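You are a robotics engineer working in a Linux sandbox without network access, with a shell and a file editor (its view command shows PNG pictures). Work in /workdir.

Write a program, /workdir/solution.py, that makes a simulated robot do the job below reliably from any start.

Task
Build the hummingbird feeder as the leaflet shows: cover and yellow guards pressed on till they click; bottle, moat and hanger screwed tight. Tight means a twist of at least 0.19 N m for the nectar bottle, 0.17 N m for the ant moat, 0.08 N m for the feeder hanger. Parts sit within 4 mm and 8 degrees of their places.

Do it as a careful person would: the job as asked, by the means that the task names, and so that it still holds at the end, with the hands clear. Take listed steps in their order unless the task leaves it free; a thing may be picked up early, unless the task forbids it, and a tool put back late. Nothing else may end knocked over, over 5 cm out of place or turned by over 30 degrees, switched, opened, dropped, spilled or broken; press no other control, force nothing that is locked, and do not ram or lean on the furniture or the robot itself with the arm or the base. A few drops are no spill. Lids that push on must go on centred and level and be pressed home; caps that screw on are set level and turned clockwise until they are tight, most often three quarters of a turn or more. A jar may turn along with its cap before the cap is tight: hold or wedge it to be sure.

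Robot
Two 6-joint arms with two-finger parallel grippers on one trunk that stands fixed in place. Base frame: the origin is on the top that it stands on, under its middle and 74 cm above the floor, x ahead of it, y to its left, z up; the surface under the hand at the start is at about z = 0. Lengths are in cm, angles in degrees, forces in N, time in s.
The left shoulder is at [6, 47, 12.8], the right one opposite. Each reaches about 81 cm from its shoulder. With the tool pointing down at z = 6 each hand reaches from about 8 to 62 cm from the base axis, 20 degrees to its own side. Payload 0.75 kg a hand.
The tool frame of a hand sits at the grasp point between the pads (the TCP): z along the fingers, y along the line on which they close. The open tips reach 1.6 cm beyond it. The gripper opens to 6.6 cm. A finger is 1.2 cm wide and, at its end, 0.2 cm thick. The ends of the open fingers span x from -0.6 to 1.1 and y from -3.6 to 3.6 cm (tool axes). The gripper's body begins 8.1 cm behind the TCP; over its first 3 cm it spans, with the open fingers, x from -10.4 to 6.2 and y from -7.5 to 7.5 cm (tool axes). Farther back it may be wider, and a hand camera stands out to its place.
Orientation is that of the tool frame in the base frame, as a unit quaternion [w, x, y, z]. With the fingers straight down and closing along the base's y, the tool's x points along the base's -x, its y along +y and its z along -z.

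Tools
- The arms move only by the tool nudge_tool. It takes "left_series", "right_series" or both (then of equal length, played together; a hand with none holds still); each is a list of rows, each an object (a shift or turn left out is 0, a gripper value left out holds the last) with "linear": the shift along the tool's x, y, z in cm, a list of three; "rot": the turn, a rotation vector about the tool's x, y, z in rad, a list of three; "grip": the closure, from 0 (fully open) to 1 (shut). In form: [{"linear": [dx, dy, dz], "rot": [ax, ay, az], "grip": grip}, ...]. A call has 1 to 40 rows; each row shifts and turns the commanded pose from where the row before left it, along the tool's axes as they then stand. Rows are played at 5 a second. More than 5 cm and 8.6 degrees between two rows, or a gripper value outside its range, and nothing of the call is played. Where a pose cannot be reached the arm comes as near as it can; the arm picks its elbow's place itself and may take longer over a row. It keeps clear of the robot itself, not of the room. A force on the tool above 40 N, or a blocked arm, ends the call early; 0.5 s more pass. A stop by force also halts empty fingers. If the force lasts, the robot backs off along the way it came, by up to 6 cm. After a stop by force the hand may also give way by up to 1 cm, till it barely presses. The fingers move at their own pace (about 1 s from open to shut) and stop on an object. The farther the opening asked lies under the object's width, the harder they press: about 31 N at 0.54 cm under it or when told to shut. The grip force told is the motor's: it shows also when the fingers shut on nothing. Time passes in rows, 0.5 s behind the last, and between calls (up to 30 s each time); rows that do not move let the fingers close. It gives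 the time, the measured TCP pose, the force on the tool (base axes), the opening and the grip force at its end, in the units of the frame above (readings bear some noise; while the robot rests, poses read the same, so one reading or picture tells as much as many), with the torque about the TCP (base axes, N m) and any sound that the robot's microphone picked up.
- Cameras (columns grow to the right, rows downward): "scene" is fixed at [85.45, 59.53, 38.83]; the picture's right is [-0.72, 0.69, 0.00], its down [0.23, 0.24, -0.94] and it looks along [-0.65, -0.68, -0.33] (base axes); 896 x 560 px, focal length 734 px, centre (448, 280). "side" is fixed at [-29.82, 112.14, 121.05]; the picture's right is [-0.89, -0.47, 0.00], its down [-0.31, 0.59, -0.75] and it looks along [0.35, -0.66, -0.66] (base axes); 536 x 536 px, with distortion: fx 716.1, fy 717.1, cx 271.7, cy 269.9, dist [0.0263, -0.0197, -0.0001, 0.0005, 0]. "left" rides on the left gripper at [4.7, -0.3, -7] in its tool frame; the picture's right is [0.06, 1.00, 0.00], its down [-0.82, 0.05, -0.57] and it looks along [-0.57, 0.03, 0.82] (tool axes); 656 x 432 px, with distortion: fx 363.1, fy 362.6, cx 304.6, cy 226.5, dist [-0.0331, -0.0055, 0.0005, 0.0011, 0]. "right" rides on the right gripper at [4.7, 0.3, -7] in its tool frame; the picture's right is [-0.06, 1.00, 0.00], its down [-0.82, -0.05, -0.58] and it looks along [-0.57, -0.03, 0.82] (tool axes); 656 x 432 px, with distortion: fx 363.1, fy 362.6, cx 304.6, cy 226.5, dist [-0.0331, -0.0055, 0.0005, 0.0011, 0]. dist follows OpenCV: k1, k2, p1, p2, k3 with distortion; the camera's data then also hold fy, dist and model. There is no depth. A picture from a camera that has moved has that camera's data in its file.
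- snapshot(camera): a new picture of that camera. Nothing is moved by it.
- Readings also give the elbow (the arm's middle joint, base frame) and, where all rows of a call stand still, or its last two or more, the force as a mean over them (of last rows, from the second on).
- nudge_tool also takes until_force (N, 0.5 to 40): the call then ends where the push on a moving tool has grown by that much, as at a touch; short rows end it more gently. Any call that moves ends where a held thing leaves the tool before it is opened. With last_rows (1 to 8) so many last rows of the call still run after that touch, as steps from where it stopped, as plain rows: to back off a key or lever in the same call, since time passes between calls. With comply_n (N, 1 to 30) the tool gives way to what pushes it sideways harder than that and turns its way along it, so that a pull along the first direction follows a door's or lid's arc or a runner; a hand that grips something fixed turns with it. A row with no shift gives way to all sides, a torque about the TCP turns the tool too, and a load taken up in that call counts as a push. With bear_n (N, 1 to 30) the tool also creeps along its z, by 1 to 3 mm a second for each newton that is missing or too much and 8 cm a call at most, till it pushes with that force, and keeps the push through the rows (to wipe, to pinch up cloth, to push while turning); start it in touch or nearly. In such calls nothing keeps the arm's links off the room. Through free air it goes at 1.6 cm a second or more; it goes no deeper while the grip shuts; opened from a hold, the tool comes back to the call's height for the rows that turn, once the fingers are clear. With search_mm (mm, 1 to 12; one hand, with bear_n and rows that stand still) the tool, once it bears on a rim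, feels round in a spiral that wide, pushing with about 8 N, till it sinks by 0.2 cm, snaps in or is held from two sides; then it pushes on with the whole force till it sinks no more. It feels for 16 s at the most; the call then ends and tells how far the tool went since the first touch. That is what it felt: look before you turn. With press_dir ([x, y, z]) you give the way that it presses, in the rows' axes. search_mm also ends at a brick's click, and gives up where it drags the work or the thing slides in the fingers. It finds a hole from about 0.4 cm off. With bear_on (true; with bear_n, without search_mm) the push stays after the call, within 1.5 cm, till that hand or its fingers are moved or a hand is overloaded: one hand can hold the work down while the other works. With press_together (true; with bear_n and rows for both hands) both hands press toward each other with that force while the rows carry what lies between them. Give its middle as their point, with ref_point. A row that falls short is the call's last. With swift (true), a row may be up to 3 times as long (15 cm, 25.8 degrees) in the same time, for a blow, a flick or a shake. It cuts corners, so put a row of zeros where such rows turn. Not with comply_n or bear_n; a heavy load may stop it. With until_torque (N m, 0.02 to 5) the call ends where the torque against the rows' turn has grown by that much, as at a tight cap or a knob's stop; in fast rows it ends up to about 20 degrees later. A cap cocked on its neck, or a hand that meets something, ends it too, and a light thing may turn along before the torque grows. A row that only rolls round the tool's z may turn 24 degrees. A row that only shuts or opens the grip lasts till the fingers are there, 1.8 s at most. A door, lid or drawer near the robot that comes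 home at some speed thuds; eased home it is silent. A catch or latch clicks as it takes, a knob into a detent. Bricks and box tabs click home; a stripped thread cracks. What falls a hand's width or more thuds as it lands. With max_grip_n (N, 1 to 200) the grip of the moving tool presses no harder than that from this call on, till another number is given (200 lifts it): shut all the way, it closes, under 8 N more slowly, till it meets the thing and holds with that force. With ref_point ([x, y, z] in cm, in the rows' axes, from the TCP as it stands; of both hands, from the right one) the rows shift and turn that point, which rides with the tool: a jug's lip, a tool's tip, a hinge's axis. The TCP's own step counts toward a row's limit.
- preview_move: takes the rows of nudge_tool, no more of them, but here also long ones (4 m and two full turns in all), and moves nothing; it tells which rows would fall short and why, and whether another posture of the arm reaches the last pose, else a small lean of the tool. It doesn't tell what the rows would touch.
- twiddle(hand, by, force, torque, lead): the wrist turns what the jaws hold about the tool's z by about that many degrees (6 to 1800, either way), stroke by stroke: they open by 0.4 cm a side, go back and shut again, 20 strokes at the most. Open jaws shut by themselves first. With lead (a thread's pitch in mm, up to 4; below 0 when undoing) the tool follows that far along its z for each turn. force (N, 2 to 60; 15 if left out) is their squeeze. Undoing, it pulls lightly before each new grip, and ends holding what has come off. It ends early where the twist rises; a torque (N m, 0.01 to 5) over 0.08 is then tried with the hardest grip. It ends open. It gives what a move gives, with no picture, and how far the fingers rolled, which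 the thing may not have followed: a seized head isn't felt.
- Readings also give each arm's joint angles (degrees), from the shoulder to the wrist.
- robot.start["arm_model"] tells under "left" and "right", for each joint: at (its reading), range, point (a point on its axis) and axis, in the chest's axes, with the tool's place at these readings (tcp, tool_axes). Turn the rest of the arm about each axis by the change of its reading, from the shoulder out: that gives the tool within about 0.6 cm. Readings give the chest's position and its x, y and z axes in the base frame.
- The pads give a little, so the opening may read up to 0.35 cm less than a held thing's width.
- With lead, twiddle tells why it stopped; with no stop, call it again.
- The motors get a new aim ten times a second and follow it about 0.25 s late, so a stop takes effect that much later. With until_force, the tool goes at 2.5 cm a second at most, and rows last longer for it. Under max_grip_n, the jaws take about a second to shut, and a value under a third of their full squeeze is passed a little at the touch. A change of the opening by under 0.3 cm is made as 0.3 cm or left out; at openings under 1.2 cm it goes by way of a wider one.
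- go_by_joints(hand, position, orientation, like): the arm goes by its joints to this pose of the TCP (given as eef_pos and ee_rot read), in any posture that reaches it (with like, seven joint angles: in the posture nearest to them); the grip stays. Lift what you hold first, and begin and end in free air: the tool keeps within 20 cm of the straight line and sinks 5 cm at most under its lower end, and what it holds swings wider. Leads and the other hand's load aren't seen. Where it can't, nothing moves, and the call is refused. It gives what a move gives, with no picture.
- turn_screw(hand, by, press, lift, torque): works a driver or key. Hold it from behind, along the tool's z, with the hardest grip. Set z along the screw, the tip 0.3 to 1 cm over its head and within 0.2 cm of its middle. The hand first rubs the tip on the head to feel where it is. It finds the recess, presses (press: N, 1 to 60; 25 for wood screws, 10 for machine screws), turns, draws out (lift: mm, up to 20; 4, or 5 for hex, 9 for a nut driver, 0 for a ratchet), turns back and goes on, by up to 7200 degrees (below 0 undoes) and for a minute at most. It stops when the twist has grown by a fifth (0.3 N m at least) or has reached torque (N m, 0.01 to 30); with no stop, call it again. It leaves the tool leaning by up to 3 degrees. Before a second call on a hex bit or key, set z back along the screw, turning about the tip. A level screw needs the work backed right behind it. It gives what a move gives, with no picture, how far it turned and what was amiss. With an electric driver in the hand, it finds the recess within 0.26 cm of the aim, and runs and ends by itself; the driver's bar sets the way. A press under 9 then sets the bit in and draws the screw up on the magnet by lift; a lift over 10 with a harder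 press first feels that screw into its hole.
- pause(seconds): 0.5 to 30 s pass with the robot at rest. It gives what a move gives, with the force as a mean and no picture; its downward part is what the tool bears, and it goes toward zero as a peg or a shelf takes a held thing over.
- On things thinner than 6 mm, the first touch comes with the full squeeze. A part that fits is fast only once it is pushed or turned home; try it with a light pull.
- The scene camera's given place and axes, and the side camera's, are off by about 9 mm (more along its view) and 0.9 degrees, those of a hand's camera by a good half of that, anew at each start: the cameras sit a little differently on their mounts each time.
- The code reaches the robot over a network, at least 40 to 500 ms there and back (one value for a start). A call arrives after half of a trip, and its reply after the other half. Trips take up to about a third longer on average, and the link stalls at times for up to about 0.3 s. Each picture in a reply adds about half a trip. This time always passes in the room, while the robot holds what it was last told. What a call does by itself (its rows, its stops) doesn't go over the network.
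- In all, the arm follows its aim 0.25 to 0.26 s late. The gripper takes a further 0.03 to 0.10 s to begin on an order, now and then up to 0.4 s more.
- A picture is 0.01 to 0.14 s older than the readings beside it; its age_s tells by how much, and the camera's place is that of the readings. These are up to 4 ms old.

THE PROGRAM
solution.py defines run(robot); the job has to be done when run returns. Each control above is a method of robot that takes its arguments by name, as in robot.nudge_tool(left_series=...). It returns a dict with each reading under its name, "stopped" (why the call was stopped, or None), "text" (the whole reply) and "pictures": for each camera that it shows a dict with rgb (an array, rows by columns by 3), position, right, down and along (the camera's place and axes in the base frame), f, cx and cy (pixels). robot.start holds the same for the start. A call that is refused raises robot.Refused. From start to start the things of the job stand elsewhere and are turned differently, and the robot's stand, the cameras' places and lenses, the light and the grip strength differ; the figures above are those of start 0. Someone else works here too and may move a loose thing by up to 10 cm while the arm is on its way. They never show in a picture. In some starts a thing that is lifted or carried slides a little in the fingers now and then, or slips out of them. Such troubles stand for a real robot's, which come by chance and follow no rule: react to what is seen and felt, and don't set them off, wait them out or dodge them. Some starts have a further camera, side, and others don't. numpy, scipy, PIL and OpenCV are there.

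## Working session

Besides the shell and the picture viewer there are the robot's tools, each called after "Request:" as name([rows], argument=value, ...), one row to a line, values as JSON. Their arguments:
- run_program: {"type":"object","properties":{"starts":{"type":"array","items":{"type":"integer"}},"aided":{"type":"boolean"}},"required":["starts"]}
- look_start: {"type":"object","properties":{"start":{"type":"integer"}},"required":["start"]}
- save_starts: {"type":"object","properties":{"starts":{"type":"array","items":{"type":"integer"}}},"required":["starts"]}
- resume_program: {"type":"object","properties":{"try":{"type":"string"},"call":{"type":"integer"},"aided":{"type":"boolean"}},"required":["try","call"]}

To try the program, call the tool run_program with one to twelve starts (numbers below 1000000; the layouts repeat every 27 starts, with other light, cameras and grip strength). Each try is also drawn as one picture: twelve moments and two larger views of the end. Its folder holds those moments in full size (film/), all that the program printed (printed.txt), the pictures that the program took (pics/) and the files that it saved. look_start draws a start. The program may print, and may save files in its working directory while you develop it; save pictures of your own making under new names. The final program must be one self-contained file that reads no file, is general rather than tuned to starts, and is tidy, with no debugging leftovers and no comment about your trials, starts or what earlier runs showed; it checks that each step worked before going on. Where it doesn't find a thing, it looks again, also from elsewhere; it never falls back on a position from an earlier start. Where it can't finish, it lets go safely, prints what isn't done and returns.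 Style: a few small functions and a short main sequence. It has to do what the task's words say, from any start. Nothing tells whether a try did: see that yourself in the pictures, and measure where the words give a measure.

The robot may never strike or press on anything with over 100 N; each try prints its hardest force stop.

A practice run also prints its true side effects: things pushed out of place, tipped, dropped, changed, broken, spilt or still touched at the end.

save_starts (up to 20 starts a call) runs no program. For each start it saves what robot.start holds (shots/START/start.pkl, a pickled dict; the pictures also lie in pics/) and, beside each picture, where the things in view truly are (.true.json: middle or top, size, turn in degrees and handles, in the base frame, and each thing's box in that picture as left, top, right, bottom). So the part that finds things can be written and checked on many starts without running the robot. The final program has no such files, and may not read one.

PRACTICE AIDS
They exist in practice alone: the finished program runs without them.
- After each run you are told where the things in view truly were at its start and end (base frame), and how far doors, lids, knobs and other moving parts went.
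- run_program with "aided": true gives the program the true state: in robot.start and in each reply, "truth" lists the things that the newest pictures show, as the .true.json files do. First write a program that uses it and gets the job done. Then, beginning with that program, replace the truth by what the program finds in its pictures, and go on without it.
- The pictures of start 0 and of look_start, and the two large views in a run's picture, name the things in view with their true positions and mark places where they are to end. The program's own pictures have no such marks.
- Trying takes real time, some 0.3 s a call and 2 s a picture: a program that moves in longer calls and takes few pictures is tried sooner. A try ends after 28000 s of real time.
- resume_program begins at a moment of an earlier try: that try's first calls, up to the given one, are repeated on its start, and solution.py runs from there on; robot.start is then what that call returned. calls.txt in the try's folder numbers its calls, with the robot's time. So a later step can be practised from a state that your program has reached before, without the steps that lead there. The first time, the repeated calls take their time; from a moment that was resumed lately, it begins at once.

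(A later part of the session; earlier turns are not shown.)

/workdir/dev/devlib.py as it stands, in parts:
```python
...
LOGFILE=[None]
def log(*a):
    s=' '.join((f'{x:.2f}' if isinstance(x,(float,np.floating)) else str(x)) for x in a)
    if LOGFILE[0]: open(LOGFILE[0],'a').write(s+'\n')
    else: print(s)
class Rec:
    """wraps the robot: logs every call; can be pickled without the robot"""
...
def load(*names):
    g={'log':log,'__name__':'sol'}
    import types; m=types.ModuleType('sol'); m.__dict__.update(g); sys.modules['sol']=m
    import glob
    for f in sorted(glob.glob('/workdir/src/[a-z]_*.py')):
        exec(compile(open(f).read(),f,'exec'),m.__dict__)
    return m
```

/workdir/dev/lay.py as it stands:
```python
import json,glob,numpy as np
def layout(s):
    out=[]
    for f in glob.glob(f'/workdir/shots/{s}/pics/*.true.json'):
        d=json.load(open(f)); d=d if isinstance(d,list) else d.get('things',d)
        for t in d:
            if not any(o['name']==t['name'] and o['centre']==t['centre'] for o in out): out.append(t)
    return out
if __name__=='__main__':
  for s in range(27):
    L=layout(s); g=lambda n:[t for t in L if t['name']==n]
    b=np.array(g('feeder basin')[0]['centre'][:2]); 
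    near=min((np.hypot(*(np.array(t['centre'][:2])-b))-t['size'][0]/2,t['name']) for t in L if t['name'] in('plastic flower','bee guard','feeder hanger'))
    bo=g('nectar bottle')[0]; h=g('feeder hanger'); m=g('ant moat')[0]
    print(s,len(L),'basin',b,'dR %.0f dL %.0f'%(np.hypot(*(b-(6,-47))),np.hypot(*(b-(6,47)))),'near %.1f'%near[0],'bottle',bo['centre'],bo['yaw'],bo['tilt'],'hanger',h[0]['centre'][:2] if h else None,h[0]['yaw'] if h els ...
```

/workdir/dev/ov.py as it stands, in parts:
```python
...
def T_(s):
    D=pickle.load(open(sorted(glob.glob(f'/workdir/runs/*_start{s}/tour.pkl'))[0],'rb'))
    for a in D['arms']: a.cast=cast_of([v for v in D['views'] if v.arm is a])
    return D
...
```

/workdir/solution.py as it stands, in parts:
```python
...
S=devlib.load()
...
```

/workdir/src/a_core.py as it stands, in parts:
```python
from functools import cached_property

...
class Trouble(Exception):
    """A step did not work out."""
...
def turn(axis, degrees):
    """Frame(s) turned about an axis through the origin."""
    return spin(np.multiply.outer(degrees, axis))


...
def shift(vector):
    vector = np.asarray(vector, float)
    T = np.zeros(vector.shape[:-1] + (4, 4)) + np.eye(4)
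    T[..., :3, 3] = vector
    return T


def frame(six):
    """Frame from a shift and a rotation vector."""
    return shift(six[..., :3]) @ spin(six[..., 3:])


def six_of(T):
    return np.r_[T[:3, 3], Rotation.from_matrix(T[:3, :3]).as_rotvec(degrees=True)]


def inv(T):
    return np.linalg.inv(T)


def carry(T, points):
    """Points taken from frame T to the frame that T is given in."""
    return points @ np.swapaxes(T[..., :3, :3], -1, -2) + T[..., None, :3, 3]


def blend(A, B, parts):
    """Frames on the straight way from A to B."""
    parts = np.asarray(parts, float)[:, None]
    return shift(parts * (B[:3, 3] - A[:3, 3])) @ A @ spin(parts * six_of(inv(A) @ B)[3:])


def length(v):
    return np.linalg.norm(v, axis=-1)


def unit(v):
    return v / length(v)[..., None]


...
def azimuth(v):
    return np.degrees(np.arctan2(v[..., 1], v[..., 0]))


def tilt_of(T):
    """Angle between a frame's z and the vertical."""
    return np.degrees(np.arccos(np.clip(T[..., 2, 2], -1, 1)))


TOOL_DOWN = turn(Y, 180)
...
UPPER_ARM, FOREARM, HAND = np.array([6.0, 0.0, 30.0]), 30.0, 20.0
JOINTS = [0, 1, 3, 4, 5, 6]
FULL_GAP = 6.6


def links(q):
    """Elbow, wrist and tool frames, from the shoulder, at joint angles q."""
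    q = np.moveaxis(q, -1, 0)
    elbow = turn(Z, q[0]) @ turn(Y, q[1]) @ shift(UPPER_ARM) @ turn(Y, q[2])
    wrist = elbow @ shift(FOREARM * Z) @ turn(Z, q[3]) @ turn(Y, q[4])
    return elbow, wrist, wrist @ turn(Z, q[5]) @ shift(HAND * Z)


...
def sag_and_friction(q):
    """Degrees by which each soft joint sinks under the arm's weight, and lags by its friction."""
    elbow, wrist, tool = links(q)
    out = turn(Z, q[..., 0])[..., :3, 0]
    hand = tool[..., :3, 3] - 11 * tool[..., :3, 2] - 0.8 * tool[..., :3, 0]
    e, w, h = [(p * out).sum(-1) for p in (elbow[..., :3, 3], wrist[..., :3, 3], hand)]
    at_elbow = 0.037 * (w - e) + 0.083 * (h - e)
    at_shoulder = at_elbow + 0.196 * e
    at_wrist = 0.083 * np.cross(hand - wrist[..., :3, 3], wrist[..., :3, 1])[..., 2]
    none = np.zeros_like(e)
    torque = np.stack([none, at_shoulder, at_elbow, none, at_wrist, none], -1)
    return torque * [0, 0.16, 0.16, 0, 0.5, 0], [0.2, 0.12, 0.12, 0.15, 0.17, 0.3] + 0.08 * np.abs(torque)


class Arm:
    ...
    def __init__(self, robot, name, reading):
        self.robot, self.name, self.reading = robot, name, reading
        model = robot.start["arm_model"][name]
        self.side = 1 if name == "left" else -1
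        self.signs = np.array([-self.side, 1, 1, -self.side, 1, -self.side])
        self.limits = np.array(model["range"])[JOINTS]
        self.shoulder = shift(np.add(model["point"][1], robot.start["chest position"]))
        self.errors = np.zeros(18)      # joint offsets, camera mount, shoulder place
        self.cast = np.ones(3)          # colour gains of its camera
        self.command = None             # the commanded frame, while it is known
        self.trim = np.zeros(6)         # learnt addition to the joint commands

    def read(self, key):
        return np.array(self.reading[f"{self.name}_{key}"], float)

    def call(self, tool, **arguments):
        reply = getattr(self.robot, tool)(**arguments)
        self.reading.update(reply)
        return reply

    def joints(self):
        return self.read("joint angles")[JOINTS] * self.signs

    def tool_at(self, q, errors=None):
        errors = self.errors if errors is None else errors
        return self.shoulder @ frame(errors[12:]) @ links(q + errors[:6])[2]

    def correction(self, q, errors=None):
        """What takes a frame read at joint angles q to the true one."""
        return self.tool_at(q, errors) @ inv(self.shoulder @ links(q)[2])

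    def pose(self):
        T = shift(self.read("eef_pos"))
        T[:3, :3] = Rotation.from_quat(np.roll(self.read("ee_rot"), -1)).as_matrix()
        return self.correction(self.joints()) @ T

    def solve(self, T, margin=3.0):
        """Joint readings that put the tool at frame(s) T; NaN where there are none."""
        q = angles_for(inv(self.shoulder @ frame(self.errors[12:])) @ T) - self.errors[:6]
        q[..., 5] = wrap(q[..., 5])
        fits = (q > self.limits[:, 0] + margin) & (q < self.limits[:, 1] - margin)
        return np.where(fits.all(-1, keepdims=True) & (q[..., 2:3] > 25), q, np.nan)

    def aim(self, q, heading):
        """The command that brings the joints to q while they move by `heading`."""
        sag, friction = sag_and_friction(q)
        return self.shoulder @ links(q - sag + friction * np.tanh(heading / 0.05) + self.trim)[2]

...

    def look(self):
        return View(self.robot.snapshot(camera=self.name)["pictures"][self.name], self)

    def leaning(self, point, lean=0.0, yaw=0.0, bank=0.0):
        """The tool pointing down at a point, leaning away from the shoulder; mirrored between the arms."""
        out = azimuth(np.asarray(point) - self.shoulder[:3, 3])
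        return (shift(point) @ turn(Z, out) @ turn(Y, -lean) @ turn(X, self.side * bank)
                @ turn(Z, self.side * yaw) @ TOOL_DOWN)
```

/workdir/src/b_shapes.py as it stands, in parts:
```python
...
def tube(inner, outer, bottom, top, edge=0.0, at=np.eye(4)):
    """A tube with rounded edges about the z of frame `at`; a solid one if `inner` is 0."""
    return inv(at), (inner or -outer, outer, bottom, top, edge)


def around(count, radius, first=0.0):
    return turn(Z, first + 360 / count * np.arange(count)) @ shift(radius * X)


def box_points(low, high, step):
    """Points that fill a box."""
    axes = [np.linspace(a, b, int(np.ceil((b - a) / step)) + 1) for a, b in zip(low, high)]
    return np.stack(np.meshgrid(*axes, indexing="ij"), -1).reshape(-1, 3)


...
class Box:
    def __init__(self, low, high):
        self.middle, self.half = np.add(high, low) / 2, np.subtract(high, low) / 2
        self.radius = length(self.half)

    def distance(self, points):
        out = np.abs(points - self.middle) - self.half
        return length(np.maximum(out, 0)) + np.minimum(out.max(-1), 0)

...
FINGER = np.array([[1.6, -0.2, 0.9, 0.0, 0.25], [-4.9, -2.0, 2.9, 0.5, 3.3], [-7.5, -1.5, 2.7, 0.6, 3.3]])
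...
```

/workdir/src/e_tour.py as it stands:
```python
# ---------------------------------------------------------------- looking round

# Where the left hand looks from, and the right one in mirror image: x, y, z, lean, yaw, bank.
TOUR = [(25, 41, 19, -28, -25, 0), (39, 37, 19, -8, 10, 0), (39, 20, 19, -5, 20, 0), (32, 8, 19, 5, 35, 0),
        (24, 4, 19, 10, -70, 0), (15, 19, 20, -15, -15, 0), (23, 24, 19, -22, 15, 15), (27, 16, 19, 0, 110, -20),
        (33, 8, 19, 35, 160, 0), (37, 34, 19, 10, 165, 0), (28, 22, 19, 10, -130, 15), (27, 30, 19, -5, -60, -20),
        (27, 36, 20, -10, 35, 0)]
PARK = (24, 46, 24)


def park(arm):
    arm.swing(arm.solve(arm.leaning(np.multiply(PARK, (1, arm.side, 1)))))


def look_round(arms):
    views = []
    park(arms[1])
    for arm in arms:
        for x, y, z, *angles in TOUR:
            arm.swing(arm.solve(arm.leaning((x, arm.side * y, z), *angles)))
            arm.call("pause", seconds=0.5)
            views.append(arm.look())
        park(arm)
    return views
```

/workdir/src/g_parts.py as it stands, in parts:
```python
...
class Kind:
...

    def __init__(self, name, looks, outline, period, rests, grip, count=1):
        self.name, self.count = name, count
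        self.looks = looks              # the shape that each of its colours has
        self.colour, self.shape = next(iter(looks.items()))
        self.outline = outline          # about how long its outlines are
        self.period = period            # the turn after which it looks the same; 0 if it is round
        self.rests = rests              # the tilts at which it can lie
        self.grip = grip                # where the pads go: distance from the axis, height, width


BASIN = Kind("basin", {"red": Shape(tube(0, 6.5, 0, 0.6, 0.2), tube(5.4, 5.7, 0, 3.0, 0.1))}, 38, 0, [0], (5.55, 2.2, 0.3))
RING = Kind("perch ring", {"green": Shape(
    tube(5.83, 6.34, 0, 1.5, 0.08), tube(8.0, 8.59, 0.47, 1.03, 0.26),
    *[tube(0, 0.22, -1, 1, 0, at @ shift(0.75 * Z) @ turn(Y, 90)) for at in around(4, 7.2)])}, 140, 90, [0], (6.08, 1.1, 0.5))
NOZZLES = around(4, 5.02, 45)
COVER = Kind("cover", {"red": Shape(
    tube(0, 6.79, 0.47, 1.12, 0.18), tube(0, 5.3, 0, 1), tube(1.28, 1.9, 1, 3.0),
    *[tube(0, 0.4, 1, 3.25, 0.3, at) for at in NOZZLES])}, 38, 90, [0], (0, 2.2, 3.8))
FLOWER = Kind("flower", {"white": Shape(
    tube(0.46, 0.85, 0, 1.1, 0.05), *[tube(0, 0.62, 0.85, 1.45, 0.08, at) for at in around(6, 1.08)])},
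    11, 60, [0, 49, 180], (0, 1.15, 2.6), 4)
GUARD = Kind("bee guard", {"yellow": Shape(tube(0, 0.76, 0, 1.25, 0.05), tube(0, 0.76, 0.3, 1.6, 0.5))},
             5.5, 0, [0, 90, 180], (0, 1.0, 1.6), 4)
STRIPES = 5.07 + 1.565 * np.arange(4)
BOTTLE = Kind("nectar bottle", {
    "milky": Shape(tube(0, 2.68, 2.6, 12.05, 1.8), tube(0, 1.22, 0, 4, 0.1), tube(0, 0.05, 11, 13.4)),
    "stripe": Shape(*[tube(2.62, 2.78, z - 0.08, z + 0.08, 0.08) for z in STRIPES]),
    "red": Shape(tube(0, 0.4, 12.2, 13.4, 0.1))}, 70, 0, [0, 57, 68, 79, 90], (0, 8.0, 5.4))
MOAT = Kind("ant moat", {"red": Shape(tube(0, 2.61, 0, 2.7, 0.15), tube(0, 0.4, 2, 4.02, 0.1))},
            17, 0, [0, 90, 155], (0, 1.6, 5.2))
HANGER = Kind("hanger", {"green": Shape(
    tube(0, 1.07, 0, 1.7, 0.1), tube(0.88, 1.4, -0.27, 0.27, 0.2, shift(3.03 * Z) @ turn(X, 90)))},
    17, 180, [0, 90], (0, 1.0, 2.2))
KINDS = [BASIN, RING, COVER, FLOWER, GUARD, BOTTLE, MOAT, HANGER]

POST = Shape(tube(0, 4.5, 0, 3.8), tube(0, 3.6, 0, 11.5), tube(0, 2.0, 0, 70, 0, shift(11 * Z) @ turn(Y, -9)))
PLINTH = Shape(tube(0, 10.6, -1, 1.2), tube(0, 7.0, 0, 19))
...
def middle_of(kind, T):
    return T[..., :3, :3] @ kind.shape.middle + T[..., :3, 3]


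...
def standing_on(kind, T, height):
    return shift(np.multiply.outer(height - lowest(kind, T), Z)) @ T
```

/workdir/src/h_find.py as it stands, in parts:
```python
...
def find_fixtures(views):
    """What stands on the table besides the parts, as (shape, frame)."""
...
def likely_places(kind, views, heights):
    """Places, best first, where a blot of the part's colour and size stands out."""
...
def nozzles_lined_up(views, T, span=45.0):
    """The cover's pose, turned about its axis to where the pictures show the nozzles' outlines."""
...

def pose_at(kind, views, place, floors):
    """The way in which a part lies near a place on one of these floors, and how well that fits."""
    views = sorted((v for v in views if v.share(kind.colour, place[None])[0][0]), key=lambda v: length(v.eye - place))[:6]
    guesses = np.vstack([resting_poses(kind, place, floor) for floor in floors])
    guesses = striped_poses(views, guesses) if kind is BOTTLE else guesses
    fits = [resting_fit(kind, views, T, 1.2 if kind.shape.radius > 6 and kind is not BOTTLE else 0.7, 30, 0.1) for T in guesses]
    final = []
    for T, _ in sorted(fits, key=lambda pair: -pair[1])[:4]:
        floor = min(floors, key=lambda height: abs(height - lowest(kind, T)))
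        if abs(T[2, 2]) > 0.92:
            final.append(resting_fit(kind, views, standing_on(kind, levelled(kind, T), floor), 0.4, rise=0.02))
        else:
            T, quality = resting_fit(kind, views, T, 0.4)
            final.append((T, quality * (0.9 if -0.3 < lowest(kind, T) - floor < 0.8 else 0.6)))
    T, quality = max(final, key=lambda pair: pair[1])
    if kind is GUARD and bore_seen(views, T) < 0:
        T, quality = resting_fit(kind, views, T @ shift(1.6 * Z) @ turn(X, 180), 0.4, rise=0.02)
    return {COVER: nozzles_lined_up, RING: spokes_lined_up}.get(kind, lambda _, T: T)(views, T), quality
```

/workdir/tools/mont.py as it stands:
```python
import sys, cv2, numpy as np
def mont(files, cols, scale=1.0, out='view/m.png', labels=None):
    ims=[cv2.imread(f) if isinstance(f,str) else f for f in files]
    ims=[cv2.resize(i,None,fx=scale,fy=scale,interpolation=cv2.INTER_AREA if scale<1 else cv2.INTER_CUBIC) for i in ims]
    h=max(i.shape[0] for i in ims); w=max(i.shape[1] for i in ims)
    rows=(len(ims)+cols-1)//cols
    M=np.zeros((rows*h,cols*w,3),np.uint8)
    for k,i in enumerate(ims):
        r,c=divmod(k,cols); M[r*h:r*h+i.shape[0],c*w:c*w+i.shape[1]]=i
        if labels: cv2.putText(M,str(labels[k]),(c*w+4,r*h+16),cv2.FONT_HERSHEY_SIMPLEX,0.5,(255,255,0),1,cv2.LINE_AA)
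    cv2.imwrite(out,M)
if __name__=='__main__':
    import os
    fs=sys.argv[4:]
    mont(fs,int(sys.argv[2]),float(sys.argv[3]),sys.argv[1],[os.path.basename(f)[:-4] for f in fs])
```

```bash
cd /workdir; python3 - <<'E'
import re
p='src/a_core.py'; s=open(p).read()
a=s.index('    def aim(self, q, heading):'); b=s.index('    def look(self):')
s=s[:a]+'''    def aim(self, q, heading, push=0.0):
        """The command that brings the joints to q while they move by `heading` and bear down with `push` newtons."""
        sag, friction = sag_and_friction(q)
        sinking = (links(q)[2][..., None, 2, 3] - links(q[..., None, :] + 0.01 * np.eye(6))[2][..., 2, 3]) / np.radians(1)
        give = SOFTNESS * sinking * np.asarray(push)[..., None]
        return self.shoulder @ links(q - sag + give + friction * np.tanh((heading + give) / 0.05) + self.trim)[2]

    def swing(self, q):
        """Goes through free air by the joints."""
        self.trim = np.zeros(6)
        goal = self.aim(q, q - self.joints())
        quat = np.roll(Rotation.from_matrix(goal[:3, :3]).as_quat(), 1)
        reply = self.call("go_by_joints", hand=self.name, position=goal[:3, 3].tolist(), orientation=quat.tolist(),
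                          like=np.insert(q * self.signs, 2, 0).tolist())
        self.command = goal
        self.went(reply)

    def went(self, reply):
        if reply["stopped"]:
            self.let_be()
            raise Trouble(f"the {self.name} arm was stopped: {reply['stopped']}")

    def let_be(self):
        """Takes the place where the arm has got to as its command."""
        self.command = self.aim(self.joints(), 0)

    def play(self, rows, **options):
        return self.call("nudge_tool", **{self.name + "_series": rows}, **options)

    def follow(self, qs, push=0.0, rest=0):
        """Plays a row for each set of joint angles, and then `rest` rows that stand still."""
        aims = self.aim(qs, np.diff(np.vstack([self.solve(self.pose(), margin=0), qs]), axis=0), push)
        frames = [self.command]
        for aim in aims:
            frames += list(blend(frames[-1], aim, shares(frames[-1], aim, 4.5, 8)))
        steps = [six_of(inv(a) @ b) for a, b in zip(frames, frames[1:])] + [np.zeros(6)] * rest
        rows = [{"linear": s[:3].tolist(), "rot": np.radians(s[3:]).tolist()} for s in steps]
        for first in range(0, len(rows), 40):
            reply = self.play(rows[first:first + 40])
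            self.went(reply)
        self.command = aims[-1]
        return reply

    def line(self, T, pace=1.5, push=0.0, rest=0):
        """Moves the tool straight to frame T, by `pace` cm a row."""
        here = self.pose()
        parts = shares(here, T, pace, 5)
        qs = self.solve(blend(here, T, parts), margin=0)
        if np.isnan(qs).any():
            raise Trouble(f"the {self.name} arm cannot reach that far")
        return self.follow(qs, push * parts, rest)

    def settle(self, T, within=0.05):
        """Goes to a frame nearby and corrects what the joints' friction leaves over."""
        self.line(T)
        for _ in range(4):
            log('    settle', self.pose()[:3, 3] - T[:3, 3], self.solve(self.pose(), margin=0) - self.solve(T, margin=0))  # DEV
            if length((self.pose()[:3, 3] - T[:3, 3]) * (1, 1, 0.5)) < within:
                break
            self.trim += 0.5 * (self.solve(T, margin=0) - self.solve(self.pose(), margin=0))
            self.line(T)

    def grip(self, gap=0.0, **options):
        """Opens or shuts the fingers to a gap."""
        self.play([{"grip": float(np.clip(1 - gap / FULL_GAP, 0, 1))}], **options)

    def gap(self):
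        return float(self.read("finger_gap"))

'''+s[b:]
s=s.replace('''FULL_GAP = 6.6
''','''FULL_GAP = 6.6
SOFTNESS = np.array([0.16, 0.16, 0.16, 0.5, 0.5, 0.5])      # degrees that each joint gives per N m
''')
s=s.replace("return torque * [0, 0.16, 0.16, 0, 0.5, 0], [0.2","return torque * SOFTNESS, [0.2")
s=s.replace('''def length(v):''','''def shares(A, B, cm, degrees):
    """Shares of the way from frame A to B, at steps no longer than these."""
    way = six_of(inv(A) @ B)
    count = int(max(length(way[:3]) / cm, length(way[3:]) / degrees)) + 1
    return np.arange(1, count + 1) / count


def length(v):''')
open(p,'w').write(s)

p='src/b_shapes.py'; s=open(p).read()
s=s.replace('''        self.middle, self.half = np.add(high, low) / 2, np.subtract(high, low) / 2
        self.radius = length(self.half)

    def distance(self, points):
        out = np.abs(points - self.middle) - self.half
''','''        self.low, self.high = np.array(low), np.array(high)

    def distance(self, points):
        out = np.maximum(self.low - points, points - self.high)
''')
s+='''

def balls(points, radius):
    return np.c_[points, np.broadcast_to(radius, len(points))]


PALM = np.vstack([balls(box_points((-3, -7.5, -10.5), (3, 7.5, -7.8), 2.2), 0.7),
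                  balls(box_points((3, -1.2, -9.8), (6.2, 1.2, -6.8), 2.2), 0.7),
                  balls(box_points((-10.6, -2.3, -13.8), (-5, 2.3, -9.2), 2.4), 0.7),
                  balls(np.outer([-13, -17, -21], Z), 5.0)])
FOREARM_BALLS = balls(np.outer(np.linspace(0, FOREARM, 6), Z), 5.0)


def hand_balls(gap):
    """Balls (x, y, z, radius) that cover the hand, in the tool frame."""
    found = [PALM]
    for z in (1.6, 1.2, 0.7, 0, -0.9, -1.9, -2.9, -3.9, -4.9, -6.3):
        x0, x1, y0, y1 = [np.interp(-z, -FINGER[:, 0], column) for column in FINGER.T[1:]]
        points = [(x, side * (gap / 2 + y), z) for x in np.linspace(x0, x1, 3) for y in (y0, y1) for side in (-1, 1)]
        found.append(balls(points, min(0.3, 0.2 - z / 10)))
    return np.vstack(found)
'''
open(p,'w').write(s)

p='src/g_parts.py'; s=open(p).read()
s=s.replace("tube(0.46, 0.85, 0, 1.1, 0.05), *[tube(0, 0.62, 0.85, 1.45, 0.08, at) for at in around(6, 1.08)])},\n    11, 60, [0, 49, 180], (0, 1.15, 2.6), 4)",
"tube(0.46, 0.85, 0, 1.15, 0.05), *[tube(0, 0.62, 1.05, 1.55, 0.08, at) for at in around(6, 1.08)])},\n    11, 60, [0, 49, 180], (0, 1.15, 3.0), 4)")
open(p,'w').write(s)
E
cd dev; OMP_NUM_THREADS=1 python3 findtest.py 27 29 32 35 > /tmp/a.txt & OMP_NUM_THREADS=1 python3 findtest.py 28 30 33 37 >/tmp/b.txt; wait; cat /tmp/a.txt /tmp/b.txt | sed 's/.*lower/lower/; s/| guard.*//'; python3 lay.py | awk '{for(i=1;i<=NF;i++) if($i=="dR") printf "%s:%s ", $1, $(i+1)}'
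```

```text
lower 7 0.62 0.59 0.86 0.71 0.25(x) 
lower 7 0.60 0.69 0.65 0.75 0.33(x) 
lower 15 0.76 0.66 0.64 0.76 0.22(x) 
lower 7 0.68 0.69 0.77 0.74 0.30(x) 
lower 9 0.81 0.77 0.86 0.73 0.30(x) 
lower 8 0.87 0.85 0.69 0.79 0.26(x) 
lower 4 0.59 0.79 0.73 0.74 
lower 9 0.65 0.82 0.70 0.70 0.27(x) 
0:49 1:40 2:49 3:47 4:49 5:40 6:49 7:49 8:43 9:51 10:48 11:46 12:47 13:48 14:41 15:48 16:49 17:40 18:41 19:55 20:48 21:41 22:40 23:48 24:39 25:45 26:39 
```

```bash
cd /workdir; cat > src/i_bench.py <<'E'
# ---------------------------------------------------------------- the table and what is on it

FAR = 3.0                           # clearances are told up to this
CAMERA = np.array([4.7, 0.0, -7.0])
SIGHT = turn(Y, -18)[:3, 2]         # a direction that the camera sees past the fingers


class Part:
    def __init__(self, kind, T):
        self.kind, self.T, self.fitted = kind, T, False

    def middle(self):
        return middle_of(self.kind, self.T)


def awkwardness(q):
    """A price for postures near the limits of the arm; endless where there is none."""
    over = np.stack([(50 - q[..., 2]) / 20, (q[..., 2] - 130) / 20, (30 - np.abs(q[..., 4])) / 8,
                     np.abs(q[..., 3]) / 110, np.abs(q[..., 5]) / 400, (np.abs(q[..., 5]) - 130) / 25])
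    return np.nan_to_num((np.maximum(over, 0) ** 2).sum(0), nan=np.inf)


class Bench:
    """What is known to be on the table, and how the arms get round it."""

    def __init__(self, arms, views):
        self.arms, self.fixtures, self.parts = arms, find_fixtures(views), []
        self.busy = None            # the arm that is out over the table
        self.take_stock(views)

    def loose(self, kind):
        return [part for part in self.parts if part.kind is kind and not part.fitted]

    def fitted(self, kind):
        return [part for part in self.parts if part.kind is kind and part.fitted]

    def room(self, points, radii=0.0, skip=None, table=True):
        """How far balls are from the table and from all that is on it."""
        points, radii = points.astype(np.float32), np.broadcast_to(radii, points.shape[:-1])
        free = np.minimum(points[..., 2] - radii, FAR) if table else np.full(radii.shape, FAR)
        reach = radii.max(initial=0) + FAR
        for shape, T in self.fixtures + [(part.kind.shape, part.T) for part in self.parts if part is not skip]:
            own = (points - T[:3, 3].astype(np.float32)) @ T[:3, :3].astype(np.float32)
            near = ((own > shape.low - reach) & (own < shape.high + reach)).all(-1)
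            if near.any():
                free[near] = np.minimum(free[near], shape.distance(own[near]) - radii[near])
        return free

    def clearance(self, arm, q, hand, skip=None):
        """How far the arm is from all things at joint angles q; `hand` is the balls that ride with its tool."""
        return self.room(*arm.body(q, hand), skip).min(-1)

    def travel(self, arm, goal, held=None):
        """Brings an arm to joint angles, by a way that is clear for it and for the part it holds."""
        hand, start = hand_balls(arm.gap()), arm.joints()
        if held:
            hand = np.vstack([hand, balls(carry(arm.hold, held.kind.shape.skin[::5]), 0.2)])
        best = -np.inf, None
        for up, fold in ((0, 0), (8, 0), (16, 0), (25, 10), (35, 25), (50, 30)):
            lift = np.array([0, -up, fold, 0, 0, 0])
            for vias in ([(start + goal) / 2 + lift], [start + lift, goal + lift]) if up else ([],):
                stops = np.array([start, *vias, goal])
                if np.isnan(arm.solve(arm.tool_at(stops[1:]))).any() and vias:
                    continue
                path = np.vstack([np.linspace(a, b, int(np.abs(b - a).max() / 3) + 4) for a, b in zip(stops, stops[1:])])
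                free, places = self.clearance(arm, path, hand, held), arm.tool_at(path)[:, :3, 3]
                need = np.minimum(2.0, np.minimum(*[free[end] + 0.15 * length(places - places[end]) for end in (0, -1)]) - 0.3)
                best = max(best, (min((free - need).min(), 0), stops[1:]), key=lambda way: way[0])
            if best[0] == 0:
                break
        log('  travel', arm.name, goal, len(best[1]), best[0])  # DEV
        if best[0] < -1.2:
            raise Trouble(f"the {arm.name} arm finds no clear way")
        for q in best[1]:
            arm.swing(q)

    def use(self, arm):
        """Parks the arm that was at work, if it is another."""
        if self.busy not in (None, arm):
            self.travel(self.busy, parked(self.busy))
        self.busy = arm

    def nearest_arm(self, place):
        return min(self.arms, key=lambda arm: length(arm.shoulder[:3, 3] - place) - 6 * (arm is self.busy))

    def close_views(self, arm, part, count=2, slant=35):
        """Pictures of a part from near by, from different sides."""
        self.use(arm)
        place, radius = part.middle(), part.kind.shape.radius
        turns = (turn(Z, np.arange(0, 360, 20))[:, None] @ turn(Y, np.arange(-60, 61, 12)) @ TOOL_DOWN).reshape(-1, 4, 4)
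        tools = np.vstack([shift(place) @ turns @ shift(-CAMERA - (least + 1.5 * radius) * SIGHT) for least in (14, 19)])
        q = arm.solve(tools)
        reached = np.isfinite(q).all(-1)
        q, eyes = q[reached], carry(tools[reached], CAMERA[None])[:, 0]
        ways = unit(eyes - place)
        hidden = self.room(place + ways[:, None] * (radius + np.arange(1, 12, 0.7))[:, None], skip=part, table=False).min(-1) < 0.7
        cost = awkwardness(q) + ((np.degrees(np.arccos(ways[:, 2])) - slant) / 15) ** 2 + 4 * hidden + length(eyes - place) / 5
        cost[self.clearance(arm, q, hand_balls(arm.gap())) < 2] = np.inf
        views = []
        for _ in range(count):
            if not np.isfinite(cost).any():
                raise Trouble(f"the {arm.name} camera cannot get to the {part.kind.name}")
            best = np.argmin(cost + length(q - arm.joints()) / 120)
            self.travel(arm, q[best])
            views.append(arm.look())
            cost += 10 * np.maximum(1 - length(ways - ways[best]) / 0.9, 0)
        return views

    def floors_at(self, place, radius):
        """Heights of what a part near a place may lie on."""
        spots = place * (1, 1, 0) + around(8, min(0.7 * radius, 4))[:, :3, 3] - 0.15 * Z
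        on_board = np.any([shape.distance(carry(inv(T), spots)) < 0 for shape, T in self.fixtures[4::2]], axis=0)
        return sorted(set(0.7 * on_board))

    def inspect(self, part):
        """Looks closely at how a loose part lies."""
        kind, place = part.kind, part.middle()
        views = self.close_views(self.nearest_arm(place), part)
        T, quality = pose_at(kind, views, place, self.floors_at(place, kind.shape.radius), part.T)
        log('inspect', kind.name, quality, 'moved', middle_of(kind, T) - place, 'tilt', tilt_of(T), 'at', middle_of(kind, T))  # DEV
        if quality < 0.35:
            raise Trouble(f"the {kind.name} is not where it was")
        part.T = T

    def take_stock(self, views):
        """Finds the parts that are still loose."""
        self.parts = [part for part in self.parts if part.fitted]
        for kind in KINDS:
            wanted = kind.count - len(self.fitted(kind))
            heights = {BOTTLE: (5, 8), HANGER: (1.3,)}.get(kind, (kind.shape.middle[2] + 0.3,))
            places = [place for place in (likely_places(kind, views, heights) if wanted else [])
                      if min(shape.distance(carry(inv(T), place[None]))[0] for shape, T in self.fixtures[:4]) > 0.5]
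            found = [pose_at(kind, views, place, self.floors_at(place, kind.shape.radius)) for place in places[:wanted + 2]]
            for T, quality in sorted(found, key=lambda pair: -pair[1]):
                taken = np.mean(self.room(carry(T, kind.shape.inside), table=False) < 0) > 0.3
                if quality > 0.2 and not taken and len(self.loose(kind)) < wanted:
                    self.parts.append(Part(kind, T))
                    log('stock', kind.name, quality, middle_of(kind, T), tilt_of(T))  # DEV
E
cat > src/j_plan.py <<'E'
# ---------------------------------------------------------------- choosing grasps

PITCHES = np.arange(-180, 180, 15)  # of the fingers, from the part's axis
RISE = 3.5                          # how far a part is lifted and lowered


@lru_cache
def grasps(kind):
    """Tool frames in a part's frame, by pitch and by turn about its axis; NaN where the hand would touch the part."""
    radius, height, width = kind.grip
    turns = np.arange(0, 360, kind.period if kind.period in (60, 90) else 15) + 45 * (radius > 0)
    pad = (0.0 if kind in SCREWED else 0.3, 0, 1.15)
    G = turn(Z, turns) @ shift((0, radius, height)) @ turn(Y, PITCHES)[:, None] @ TOOL_DOWN @ shift(np.negative(pad))
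    shut, coming = hand_balls(width), hand_balls(opening(kind))[:, :3]
    points = np.vstack([shut[shut[:, 2] < 0.3, :3]] + [coming - back * Z for back in (0, 1, 2)])
    clear = np.array([kind.shape.distance(carry(row, points)).min(-1) > -0.03 for row in G])
    return np.where(clear[..., None, None], G, np.nan)


def opening(kind):
    return min(kind.grip[2] + 1.5, FULL_GAP)


def standoff(kind, G):
    """How far the hand goes back from a grasp to be clear of the part."""
    skin = carry(inv(G), kind.shape.skin[::3])
    return np.maximum(3.0 - skin[..., 2].min(-1), 4.5)


def effort(bench, arm, part, T, G):
    """The price of taking or leaving a part at pose(s) T with grasp(s) G; endless where it cannot be done."""
    tools = T @ G
    cost = np.full(tools.shape[:-2], np.inf)
    fair = (np.abs(tools[..., 2, 1]) < 0.14) & (tools[..., 2, 2] < 0.1)
    tools, back = tools[fair], np.multiply.outer(standoff(part.kind, np.broadcast_to(G, tools.shape)[fair]), -Z)
    if not len(tools):
        return cost
    q = arm.solve(np.stack([tools, tools @ shift(back / 2), tools @ shift(back), shift(RISE * Z) @ tools], 1))
    price = awkwardness(q).max(1) + (tilt_of(tools @ TOOL_DOWN) / 40) ** 2
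    price[np.abs(q - q[:, :1]).max((1, 2)) > 40] = np.inf
    for stop in range(3):
        left = np.isfinite(price)
        free = bench.clearance(arm, q[left, stop], hand_balls(opening(part.kind)), part)
        price[left] += np.where(free < 0, np.inf, np.maximum(1 - free / 0.5, 0) ** 2)
    cost[fair] = price
    return cost


def efforts(bench, part, T):
    """The prices of all grasps of a part at pose T, by arm, pitch and turn."""
    return np.array([effort(bench, arm, part, T, grasps(part.kind)) for arm in bench.arms])


def free_poses(bench, part, near, tilts, count=7):
    """Poses in which a part can be put on the bare table, near a place."""
    kind, found = part.kind, []
    spots = box_points((8, -36, 0), (48, 36, 0), 2)
    turns = np.vstack([turn(Z, np.arange(0, 360, 45) if tilt else np.zeros(1)) @ turn(Y, tilt) for tilt in tilts])
    turns = standing_on(kind, turns @ turn(Z, 90 * (kind is HANGER)) @ shift(-kind.shape.middle), 0)
    margin = kind.shape.high[0] + 2.5
    spots = spots[bench.room(spots + 0.7 * Z, margin, part, table=False) > 0]
    while len(spots) and len(found) < count:
        spot = spots[np.argmin(length(spots - near))]
        poses = shift(spot) @ turns
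        poses = poses[bench.room(carry(poses, kind.shape.skin[::3]), 0, part, table=False).min(-1) > 1.5]
        found += [poses] if len(poses) else []
        spots = spots[length(spots - spot) > (5 if len(poses) else 1)]
    return [T for poses in found for T in poses]


def plan(bench, part, goal):
    """The arm and grasp for a part's next move, and where it is put down on the way if it cannot go straight to its goal."""
    takes, leaves = efforts(bench, part, part.T), efforts(bench, part, goal).min(-1)
    cost, stop = takes.min(-1) + leaves, None
    if cost.min() > 6:
        best = cost.min()
        near = (part.middle() + 2 * goal[:3, 3]) / 3 * (1, 1, 0)
        for T in free_poses(bench, part, near, part.kind.stops):
            there = efforts(bench, part, T).min(-1)
            rest = min((there + leaves).min(), 12 + tilt_of(T) / 5 + length(T[:3, 3] - goal[:3, 3]) / 5)
            if (takes.min(-1) + there).min() + rest + 3 < best:
                cost, stop = takes.min(-1) + there, T
                best = cost.min() + rest + 3
    if not np.isfinite(cost.min()):
        raise Trouble(f"no hand can get at the {part.kind.name}")
    arm, pitch = np.unravel_index(cost.argmin(), cost.shape)
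    log('plan', part.kind.name, bench.arms[arm].name, 'pitch', PITCHES[pitch], 'cost', cost.min(), 'stop', None if stop is None else (stop[:3, 3], tilt_of(stop)))  # DEV
    return bench.arms[arm], grasps(part.kind)[pitch, takes[arm, pitch].argmin()], stop
E
python3 - <<'E'
p='/workdir/src/a_core.py'; s=open(p).read()
s=s.replace("from functools import cached_property","from functools import cached_property, lru_cache")
s=s.replace('''        self.trim = np.zeros(6)         # learnt addition to the joint commands
''','''        self.trim = np.zeros(6)         # learnt addition to the joint commands
        self.hold = None                # the frame of the part that it holds, from the tool
''')
s=s.replace('''    def correction(self''','''    def body(self, q, hand):
        """Middles and radii of balls that cover the forearm and the hand."""
        forearm = self.shoulder @ links(q + self.errors[:6])[0]
        points = np.concatenate([carry(forearm, FOREARM_BALLS[:, :3]), carry(self.tool_at(q), hand[:, :3])], -2)
        return points, np.r_[FOREARM_BALLS[:, 3], hand[:, 3]]

    def correction(self''')
s=s.replace('''    def look(self):
''','''    def look(self):
        self.call("pause", seconds=0.5)
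''')
open(p,'w').write(s)
p='/workdir/src/e_tour.py'; s=open(p).read()
s=s.replace('''def park(arm):
    arm.swing(arm.solve(arm.leaning(np.multiply(PARK, (1, arm.side, 1)))))
''','''def parked(arm):
    return arm.solve(arm.leaning(np.multiply(PARK, (1, arm.side, 1))))
''').replace("park(arms[1])","arms[1].swing(parked(arms[1]))").replace("        park(arm)\n","        arm.swing(parked(arm))\n").replace('''            arm.call("pause", seconds=0.5)\n''','')
open(p,'w').write(s)
p='/workdir/src/g_parts.py'; s=open(p).read()
s=s.replace("period, rests, grip, count=1):","period, rests, stops, grip, count=1):")
s=s.replace('''        self.grip = grip ''','''        self.stops = stops              # the tilts at which it may be put down on its way
        self.grip = grip ''')
s=s.replace("38, 0, [0], (5.55","38, 0, [0], [0], (5.55").replace("140, 90, [0], (6.08, 1.1,","140, 90, [0], [0], (6.08, 1.25,").replace("38, 90, [0], (0, 2.2","38, 90, [0], [0], (0, 2.2")
s=s.replace("[0, 49, 180], (","[0, 49, 180], [0, 49, 75], (").replace("[0, 90, 180], (","[0, 90, 180], [0, 90, 105], (").replace("[0, 57, 68, 79, 90], (","[0, 57, 68, 79, 90], [90], (").replace("[0, 90, 155], (","[0, 90, 155], [0, 90], (").replace("17, 180, [0, 90], (","17, 180, [0, 90], [0, 90], (")
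s=s.replace("MOAT, HANGER]\n","MOAT, HANGER]\nSCREWED = {BOTTLE: 0.19, MOAT: 0.17, HANGER: 0.08}      # the twist in N m at which each is tight\n")
open(p,'w').write(s)
p='/workdir/src/h_find.py'; s=open(p).read()
s=s.replace("def pose_at(kind, views, place, floors):","def pose_at(kind, views, place, floors, *known):")
s=s.replace("else 0.7, 30, 0.1) for T in guesses]","else 0.7, 30, 0.1)\n            for T in [*guesses, *known]]")
open(p,'w').write(s)
E
cat > dev/plantest.py <<'E'
from ov import *
import os
def bench_of(s):
    f=f'/workdir/dev/bench{s}.pkl'
    if os.path.exists(f): return pickle.load(open(f,'rb'))
    D=T_(s)
    for a in D['arms']: a.hold=None
    devlib.LOGFILE[0]='/dev/null'; B=Bench(D['arms'],D['views']); devlib.LOGFILE[0]=None
    pickle.dump(B,open(f,'wb')); return B
def relink(B):
    for p in B.parts: p.kind=[k for k in KINDS if k.name==p.kind.name][0]
    return B
if __name__=='__main__':
  for s in map(int,sys.argv[1:]):
    B=relink(bench_of(s)); base=B.loose(BASIN)[0]; base.fitted=True; b=shift(base.T[:3,3]); print('==',s,len(B.parts),base.T[:2,3]); out=[]
    S.log=lambda *a: out.append('%s:%s%d(%.0f)%s'%(a[1][-4:],a[2][0],a[4],a[6],'' if a[8] is None else '>%d'%a[8][1]))
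    C=b@shift(2.5*Z); t=time.time()
    for k,goals in ((RING,[b@shift(2.4*Z)]),(COVER,[C]),(FLOWER,C@NOZZLES@shift(1.12*Z)),(GUARD,C@NOZZLES@shift(2.25*Z)),(BOTTLE,[C@shift(2.5*Z)]),(MOAT,[C@shift(15*Z)]),(HANGER,[C@shift(18*Z)])):
        for g in goals:
            p=B.loose(k)[0]
            for i in range(4):
                try: arm,G,stop=plan(B,p,g)
                except Trouble as e: out.append('FAIL '+k.name); break
                if stop is None: break
                p.T=stop
            p.T=g if k is not RING else b@shift(.6*Z); p.fitted=True
    print(*out,'%.0fs'%(time.time()-t),flush=True)
E
cd dev; export OMP_NUM_THREADS=1; python3 plantest.py 27 29 31 33 35 37 > /tmp/a.txt 2>&1 & python3 plantest.py 28 30 32 34 36 38 >/tmp/b.txt 2>&1; wait; cat /tmp/a.txt /tmp/b.txt
```

```text
== 27 14 [29.29 -3.74]
ring:r0(0) over:r0(0) ower:l0(0) ower:l0(0) ower:r15(0) ower:r0(0) uard:l0(1) uard:l0(1) uard:r0(1) uard:l-15(1) ttle:l-90(6) moat:l-15(0) nger:r120(3)>89 nger:l-45(3) 5s
Traceback (most recent call last):
  File "/workdir/dev/plantest.py", line 15, in <module>
    B=relink(bench_of(s)); base=B.loose(BASIN)[0]; base.fitted=True; b=shift(base.T[:3,3]); print('==',s,len(B.parts),base.T[:2,3]); out=[]
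             ~~~~~~~~^^^
  File "/workdir/dev/plantest.py", line 8, in bench_of
    devlib.LOGFILE[0]='/dev/null'; B=Bench(D['arms'],D['views']); devlib.LOGFILE[0]=None
                                     ~~~~~^^^^^^^^^^^^^^^^^^^^^^
  File "/workdir/src/i_bench.py", line 29, in __init__
    self.take_stock(views)
    ~~~~~~~~~~~~~~~^^^^^^^
  File "/workdir/src/i_bench.py", line 138, in take_stock
    log('stock', kind.name, quality, middle_of(kind, T), tilt_of(T))  # DEV
    ~~~^^^^^^^^^^^^^^^^^^^^^^^^^^^^^^^^^^^^^^^^^^^^^^^^^^^^^^^^^^^^^
  File "/workdir/dev/plantest.py", line 16, in <lambda>
    S.log=lambda *a: out.append('%s:%s%d(%.0f)%s'%(a[1][-4:],a[2][0],a[4],a[6],'' if a[8] is None else '>%d'%a[8][1]))
                                                             ~~~~^^^
IndexError: invalid index to scalar variable.
== 28 14 [ 27.85 -13.07]
ring:r0(0) over:r0(0) ower:l-15(1) ower:l-15(1) ower:r0(0) ower:r-30(1) uard:r0(1) uard:r0(1) uard:r0(1) uard:l0(0)>0 uard:r0(1) ttle:l-45(3) moat:r-45(3) nger:l-45(3) 6s
Traceback (most recent call last):
  File "/workdir/dev/plantest.py", line 15, in <module>
    B=relink(bench_of(s)); base=B.loose(BASIN)[0]; base.fitted=True; b=shift(base.T[:3,3]); print('==',s,len(B.parts),base.T[:2,3]); out=[]
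             ~~~~~~~~^^^
  File "/workdir/dev/plantest.py", line 8, in bench_of
    devlib.LOGFILE[0]='/dev/null'; B=Bench(D['arms'],D['views']); devlib.LOGFILE[0]=None
                                     ~~~~~^^^^^^^^^^^^^^^^^^^^^^
  File "/workdir/src/i_bench.py", line 29, in __init__
    self.take_stock(views)
    ~~~~~~~~~~~~~~~^^^^^^^
  File "/workdir/src/i_bench.py", line 138, in take_stock
    log('stock', kind.name, quality, middle_of(kind, T), tilt_of(T))  # DEV
    ~~~^^^^^^^^^^^^^^^^^^^^^^^^^^^^^^^^^^^^^^^^^^^^^^^^^^^^^^^^^^^^^
  File "/workdir/dev/plantest.py", line 16, in <lambda>
    S.log=lambda *a: out.append('%s:%s%d(%.0f)%s'%(a[1][-4:],a[2][0],a[4],a[6],'' if a[8] is None else '>%d'%a[8][1]))
                                                             ~~~~^^^
IndexError: invalid index to scalar variable.
```

```bash
cd /workdir/dev; rm -f bench*.pkl; cat >> devlib.py <<'E'
def kind_named(n): return [k for k in sys.modules['sol'].KINDS if k.name==n][0]
_load=load
def load():
    import copyreg
    m=_load(); copyreg.pickle(m.Kind,lambda k:(kind_named,(k.name,))); return m
E
sed -i "s/    D=T_(s)$/    D=T_(s); S.log=devlib.log/" plantest.py
export OMP_NUM_THREADS=1; python3 plantest.py 27 29 31 33 35 37 > /tmp/a.txt 2>&1 & python3 plantest.py 28 30 32 34 36 38 >/tmp/b.txt 2>&1; wait; cat /tmp/a.txt /tmp/b.txt
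```

```text
== 27 14 [29.29 -3.74]
ring:r0(0) over:r0(0) ower:l0(0) ower:l0(0) ower:r15(0) ower:r0(0) uard:l0(1) uard:l0(1) uard:r0(1) uard:l-15(1) ttle:l-90(6) moat:l-15(0) nger:r120(3)>89 nger:l-45(3) 5s
== 29 14 [29.71 -3.37]
ring:r0(0) over:r0(0) ower:l0(0) ower:l0(0) ower:l15(0) ower:r15(0) uard:r0(1) uard:l0(1) uard:l15(2) uard:l-15(1) ttle:r45(3) moat:l-15(1) nger:r-60(4) 3s
== 31 14 [29.24 -3.54]
ring:r0(0) over:r0(0) ower:l0(0) ower:l0(0) ower:r-30(1) ower:r0(0) uard:l0(1) uard:r-15(2) uard:l-15(1) uard:r0(1) ttle:l-15(0) moat:l-15(1) nger:l-75(5) 3s
== 33 14 [26.63 -2.34]
ring:r0(0) over:r0(0) ower:l0(0) ower:l0(0) ower:l0(0) ower:r0(0) uard:l0(1) uard:l0(1) uard:l0(1) FAIL bee guard ttle:l-15(0) moat:l-15(0) nger:l-60(5) 8s
== 35 14 [ 27.46 -10.67]
ring:r0(0) over:r0(0) ower:r-15(0) ower:l-15(0) ower:r-15(0) ower:r-30(1) uard:r0(1) uard:l-15(1) uard:r0(1) uard:l-30(3) ttle:l75(4) moat:l-30(1) nger:r75(5) 3s
== 37 14 [26.98 -4.01]
ring:r0(0) over:r0(0) ower:l0(0) ower:l0(0) ower:l15(1) ower:l-15(0) uard:l0(1) uard:l0(1) uard:r0(1) uard:l15(2) ttle:r45(3) moat:l-15(0) nger:l-75(6) 5s
== 28 14 [ 27.85 -13.07]
ring:r0(0) over:r0(0) ower:l-15(1) ower:l-15(1) ower:r0(0) ower:r-30(1) uard:r0(1) uard:r0(1) uard:r0(1) uard:l0(0)>0 uard:r0(1) ttle:l-45(3) moat:r-45(3) nger:l-45(3) 8s
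== 30 14 [22.03 -3.07]
ring:r0(0) over:r0(0) ower:l15(1) ower:l0(0) ower:l0(0) ower:l-15(0) uard:l0(1) uard:l0(1) uard:l0(1) uard:l-15(1) ttle:l45(3) moat:l-15(0) nger:l-60(4) 3s
== 32 14 [ 27.73 -13.34]
ring:r0(0) over:r0(0) ower:r0(0) ower:r0(0) ower:r-30(1) FAIL flower uard:r0(1) uard:r0(1) uard:l-30(2) uard:r-15(1) ttle:l-45(3) moat:r-30(1) nger:l-60(3) 6s
== 34 14 [27.95 -2.78]
ring:r0(0) over:r0(0) ower:l0(0) ower:l0(0) ower:l15(0) ower:l-15(0) uard:l0(1) uard:r0(1) uard:l15(2) FAIL bee guard ttle:r-60(3) moat:l-15(0) nger:l-45(3) 6s
== 36 14 [27.32 -0.9 ]
ring:r0(0) over:r0(0) ower:l0(0) ower:l0(0) ower:l0(0) ower:l30(3) uard:l0(1) uard:l0(1) uard:r0(1) uard:l-15(1) ttle:l-45(3) moat:l-15(0) nger:l-60(5) 3s
== 38 14 [27.07 -6.4 ]
ring:r0(0) over:r0(0) ower:l0(0) ower:l0(0) ower:l15(1) ower:r0(0) uard:r0(1) uard:l0(1) uard:r0(1) uard:l30(3) ttle:l-75(5) moat:l-30(1) nger:l-60(4) 3s
```

```bash
cd /workdir; cat > src/k_hands.py <<'E'
# ---------------------------------------------------------------- taking and leaving parts

def confirm(part, view):
    """The pose of a part as a new picture shows it, which must be about where it was."""
    tilt = 0.001 if part.T[2, 2] > 0.9999 else 1.5
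    T, quality = fit(part.kind, [view], part.T, (0.2, 0.2, 0.03, tilt, tilt, 2), 0.4)
    log('  confirm', part.kind.name, quality, six_of(inv(part.T) @ T))  # DEV
    if quality < 0.25:
        raise Trouble(f"the {part.kind.name} is not where it was")
    return T


def check_hold(arm, part, view):
    """Sees whether a part is still in the fingers, and how it sits there."""
    if abs(arm.gap() - part.kind.grip[2]) > 0.3 + 0.15 * part.kind.grip[2]:
        raise Trouble(f"the {part.kind.name} is not in the fingers")
    tool = arm.pose()
    T, quality = fit(part.kind, [view], tool @ arm.hold, (0.25, 0.15, 0.2, 1.5, 4, 1.5), 0.6, tool @ shift(1.15 * Z))
    log('  hold', part.kind.name, quality, 'gap', arm.gap(), six_of(shift(-1.15 * Z) @ inv(tool) @ T @ inv(arm.hold) @ shift(1.15 * Z)))  # DEV
    arm.hold, part.T = inv(tool) @ T, T


def take(bench, arm, part, G):
    """Grips a part and lifts it."""
    bench.use(arm)
    arm.grip(opening(part.kind))
    bench.travel(arm, arm.solve(part.T @ G @ shift(-standoff(part.kind, G) * Z)))
    part.T = confirm(part, arm.look())
    arm.settle(part.T @ G @ shift(-1.8 * Z), 0.08)
    arm.line(part.T @ G, 0.7)
    log('  at grasp', six_of(inv(part.T @ G) @ arm.pose()), arm.read('ft_force'))  # DEV
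    arm.grip()
    arm.hold = inv(arm.pose()) @ part.T
    arm.hold[1, 3] -= (arm.hold @ inv(inv(G)))[1, 3]
    log('  gripped', arm.gap(), arm.read('gripper_force'), arm.read('ft_force'))  # DEV
    arm.line(shift(RISE * Z) @ arm.pose())
    check_hold(arm, part, arm.look())


def carry_over(bench, arm, part, goal, turns):
    """Brings the part in hand over a goal, in the handiest of these turns about its axis. Returns the turn."""
    turns = turn(Z, turns)
    cost = effort(bench, arm, part, goal @ turns, inv(arm.hold))
    if not np.isfinite(cost.min()):
        raise Trouble(f"the {part.kind.name} cannot be brought to its place")
    q = arm.solve(shift(RISE * Z) @ goal @ turns @ inv(arm.hold))
    best = np.argmin(cost + np.nan_to_num(length(q - arm.joints())) / 300)
    bench.travel(arm, q[best], part)
    return turns[best]


def let_go(arm, part):
    """Opens the fingers and draws them back."""
    part.T, back = arm.pose() @ arm.hold, standoff(part.kind, inv(arm.hold))
    arm.grip(opening(part.kind))
    arm.hold = None
    arm.line(arm.pose() @ shift(-back * Z))
E
cat > dev/exp.py <<'E'
import sys; sys.path.insert(0,'/workdir/dev')
from ov import *
from devlib import log
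def attach(robot,B):
    R=devlib.Rec(robot); reading=dict(robot.start); reading.pop('pictures',None)
    for a in B.arms: a.robot=R; a.reading=reading
    return R
def save(B,name):
    B.arms[0].reading.pop('pictures',None)
    pickle.dump(B,open(name+'.pkl','wb')); log('SAVED',name,'calls',B.arms[0].robot.n)
def tr(R,*names):
    for t in R.truth or []:
        if any(n in t['name'] for n in names): log('   TRUE',t['name'],t['centre'],t['yaw'],t['tilt'],t['foot_top_z'])
E
cat > solution.py <<'E'
import sys; sys.path.insert(0,'/workdir/dev')
from exp import *
def run(robot):
    B=pickle.load(open('/workdir/dev/bench27.pkl','rb')); R=attach(robot,B)
    base=B.loose(BASIN)[0]; B.inspect(base); base.fitted=True; tr(R,'basin')
    ring=B.loose(RING)[0]; B.inspect(ring)
    goal=shift(base.T[:3,3]+2.3*Z)
    arm,G,stop=plan(B,ring,goal); take(B,arm,ring,G)
    t=carry_over(B,arm,ring,goal,np.arange(0,360,15)); v=arm.look(); check_hold(arm,ring,v); base.T=confirm(base,v)
    goal=shift(base.T[:3,3]+2.3*Z)@t
    arm.settle(shift(1.1*Z)@goal@inv(arm.hold)); arm.look(); tr(R,'ring','basin')
    arm.line(goal@inv(arm.hold),0.4,rest=2); log(six_of(inv(goal@inv(arm.hold))@arm.pose()),arm.read('mean force'))
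    let_go(arm,ring); ring.T=shift(base.T[:3,3]+.6*Z)@t
    vs=B.close_views(arm,ring,slant=45); T,q=fit(RING,vs,ring.T,(1,1,1,10,10,10),1.0); log(q,six_of(inv(ring.T)@T)); tr(R,'ring','basin'); ring.T=T; ring.fitted=True
    save(B,'c1')
    cov=B.loose(COVER)[0]; B.inspect(cov)
    goal=shift(base.T[:3,3]+2.53*Z)@turn(Z,azimuth(ring.T[:3,0]))
    arm,G,stop=plan(B,cov,goal); take(B,arm,cov,G)
    t=carry_over(B,arm,cov,goal,np.arange(0,360,90)); v=arm.look(); check_hold(arm,cov,v)
    tool=goal@t@inv(arm.hold)
    arm.settle(shift(1.0*Z)@tool); arm.look(); tr(R,'cover','basin')
    for F in (0,5,10,15,20,25,30):
        arm.line(tool,0.3,push=F,rest=2); log(F,six_of(inv(tool)@arm.pose()),arm.read('mean force'),arm.read('moment'))
    arm.line(tool); let_go(arm,cov)
    vs=B.close_views(arm,cov,slant=45); T,q=fit(COVER,vs,cov.T,(1,1,1,10,10,3),.6); log(q,six_of(inv(goal@t)@T)); T=nozzles_lined_up(vs,T,10); log(azimuth(T[:3,0])); tr(R,'cover','basin'); cov.T=T; cov.fitted=True
    save(B,'c2')
E
echo ok
```

```text
ok
```

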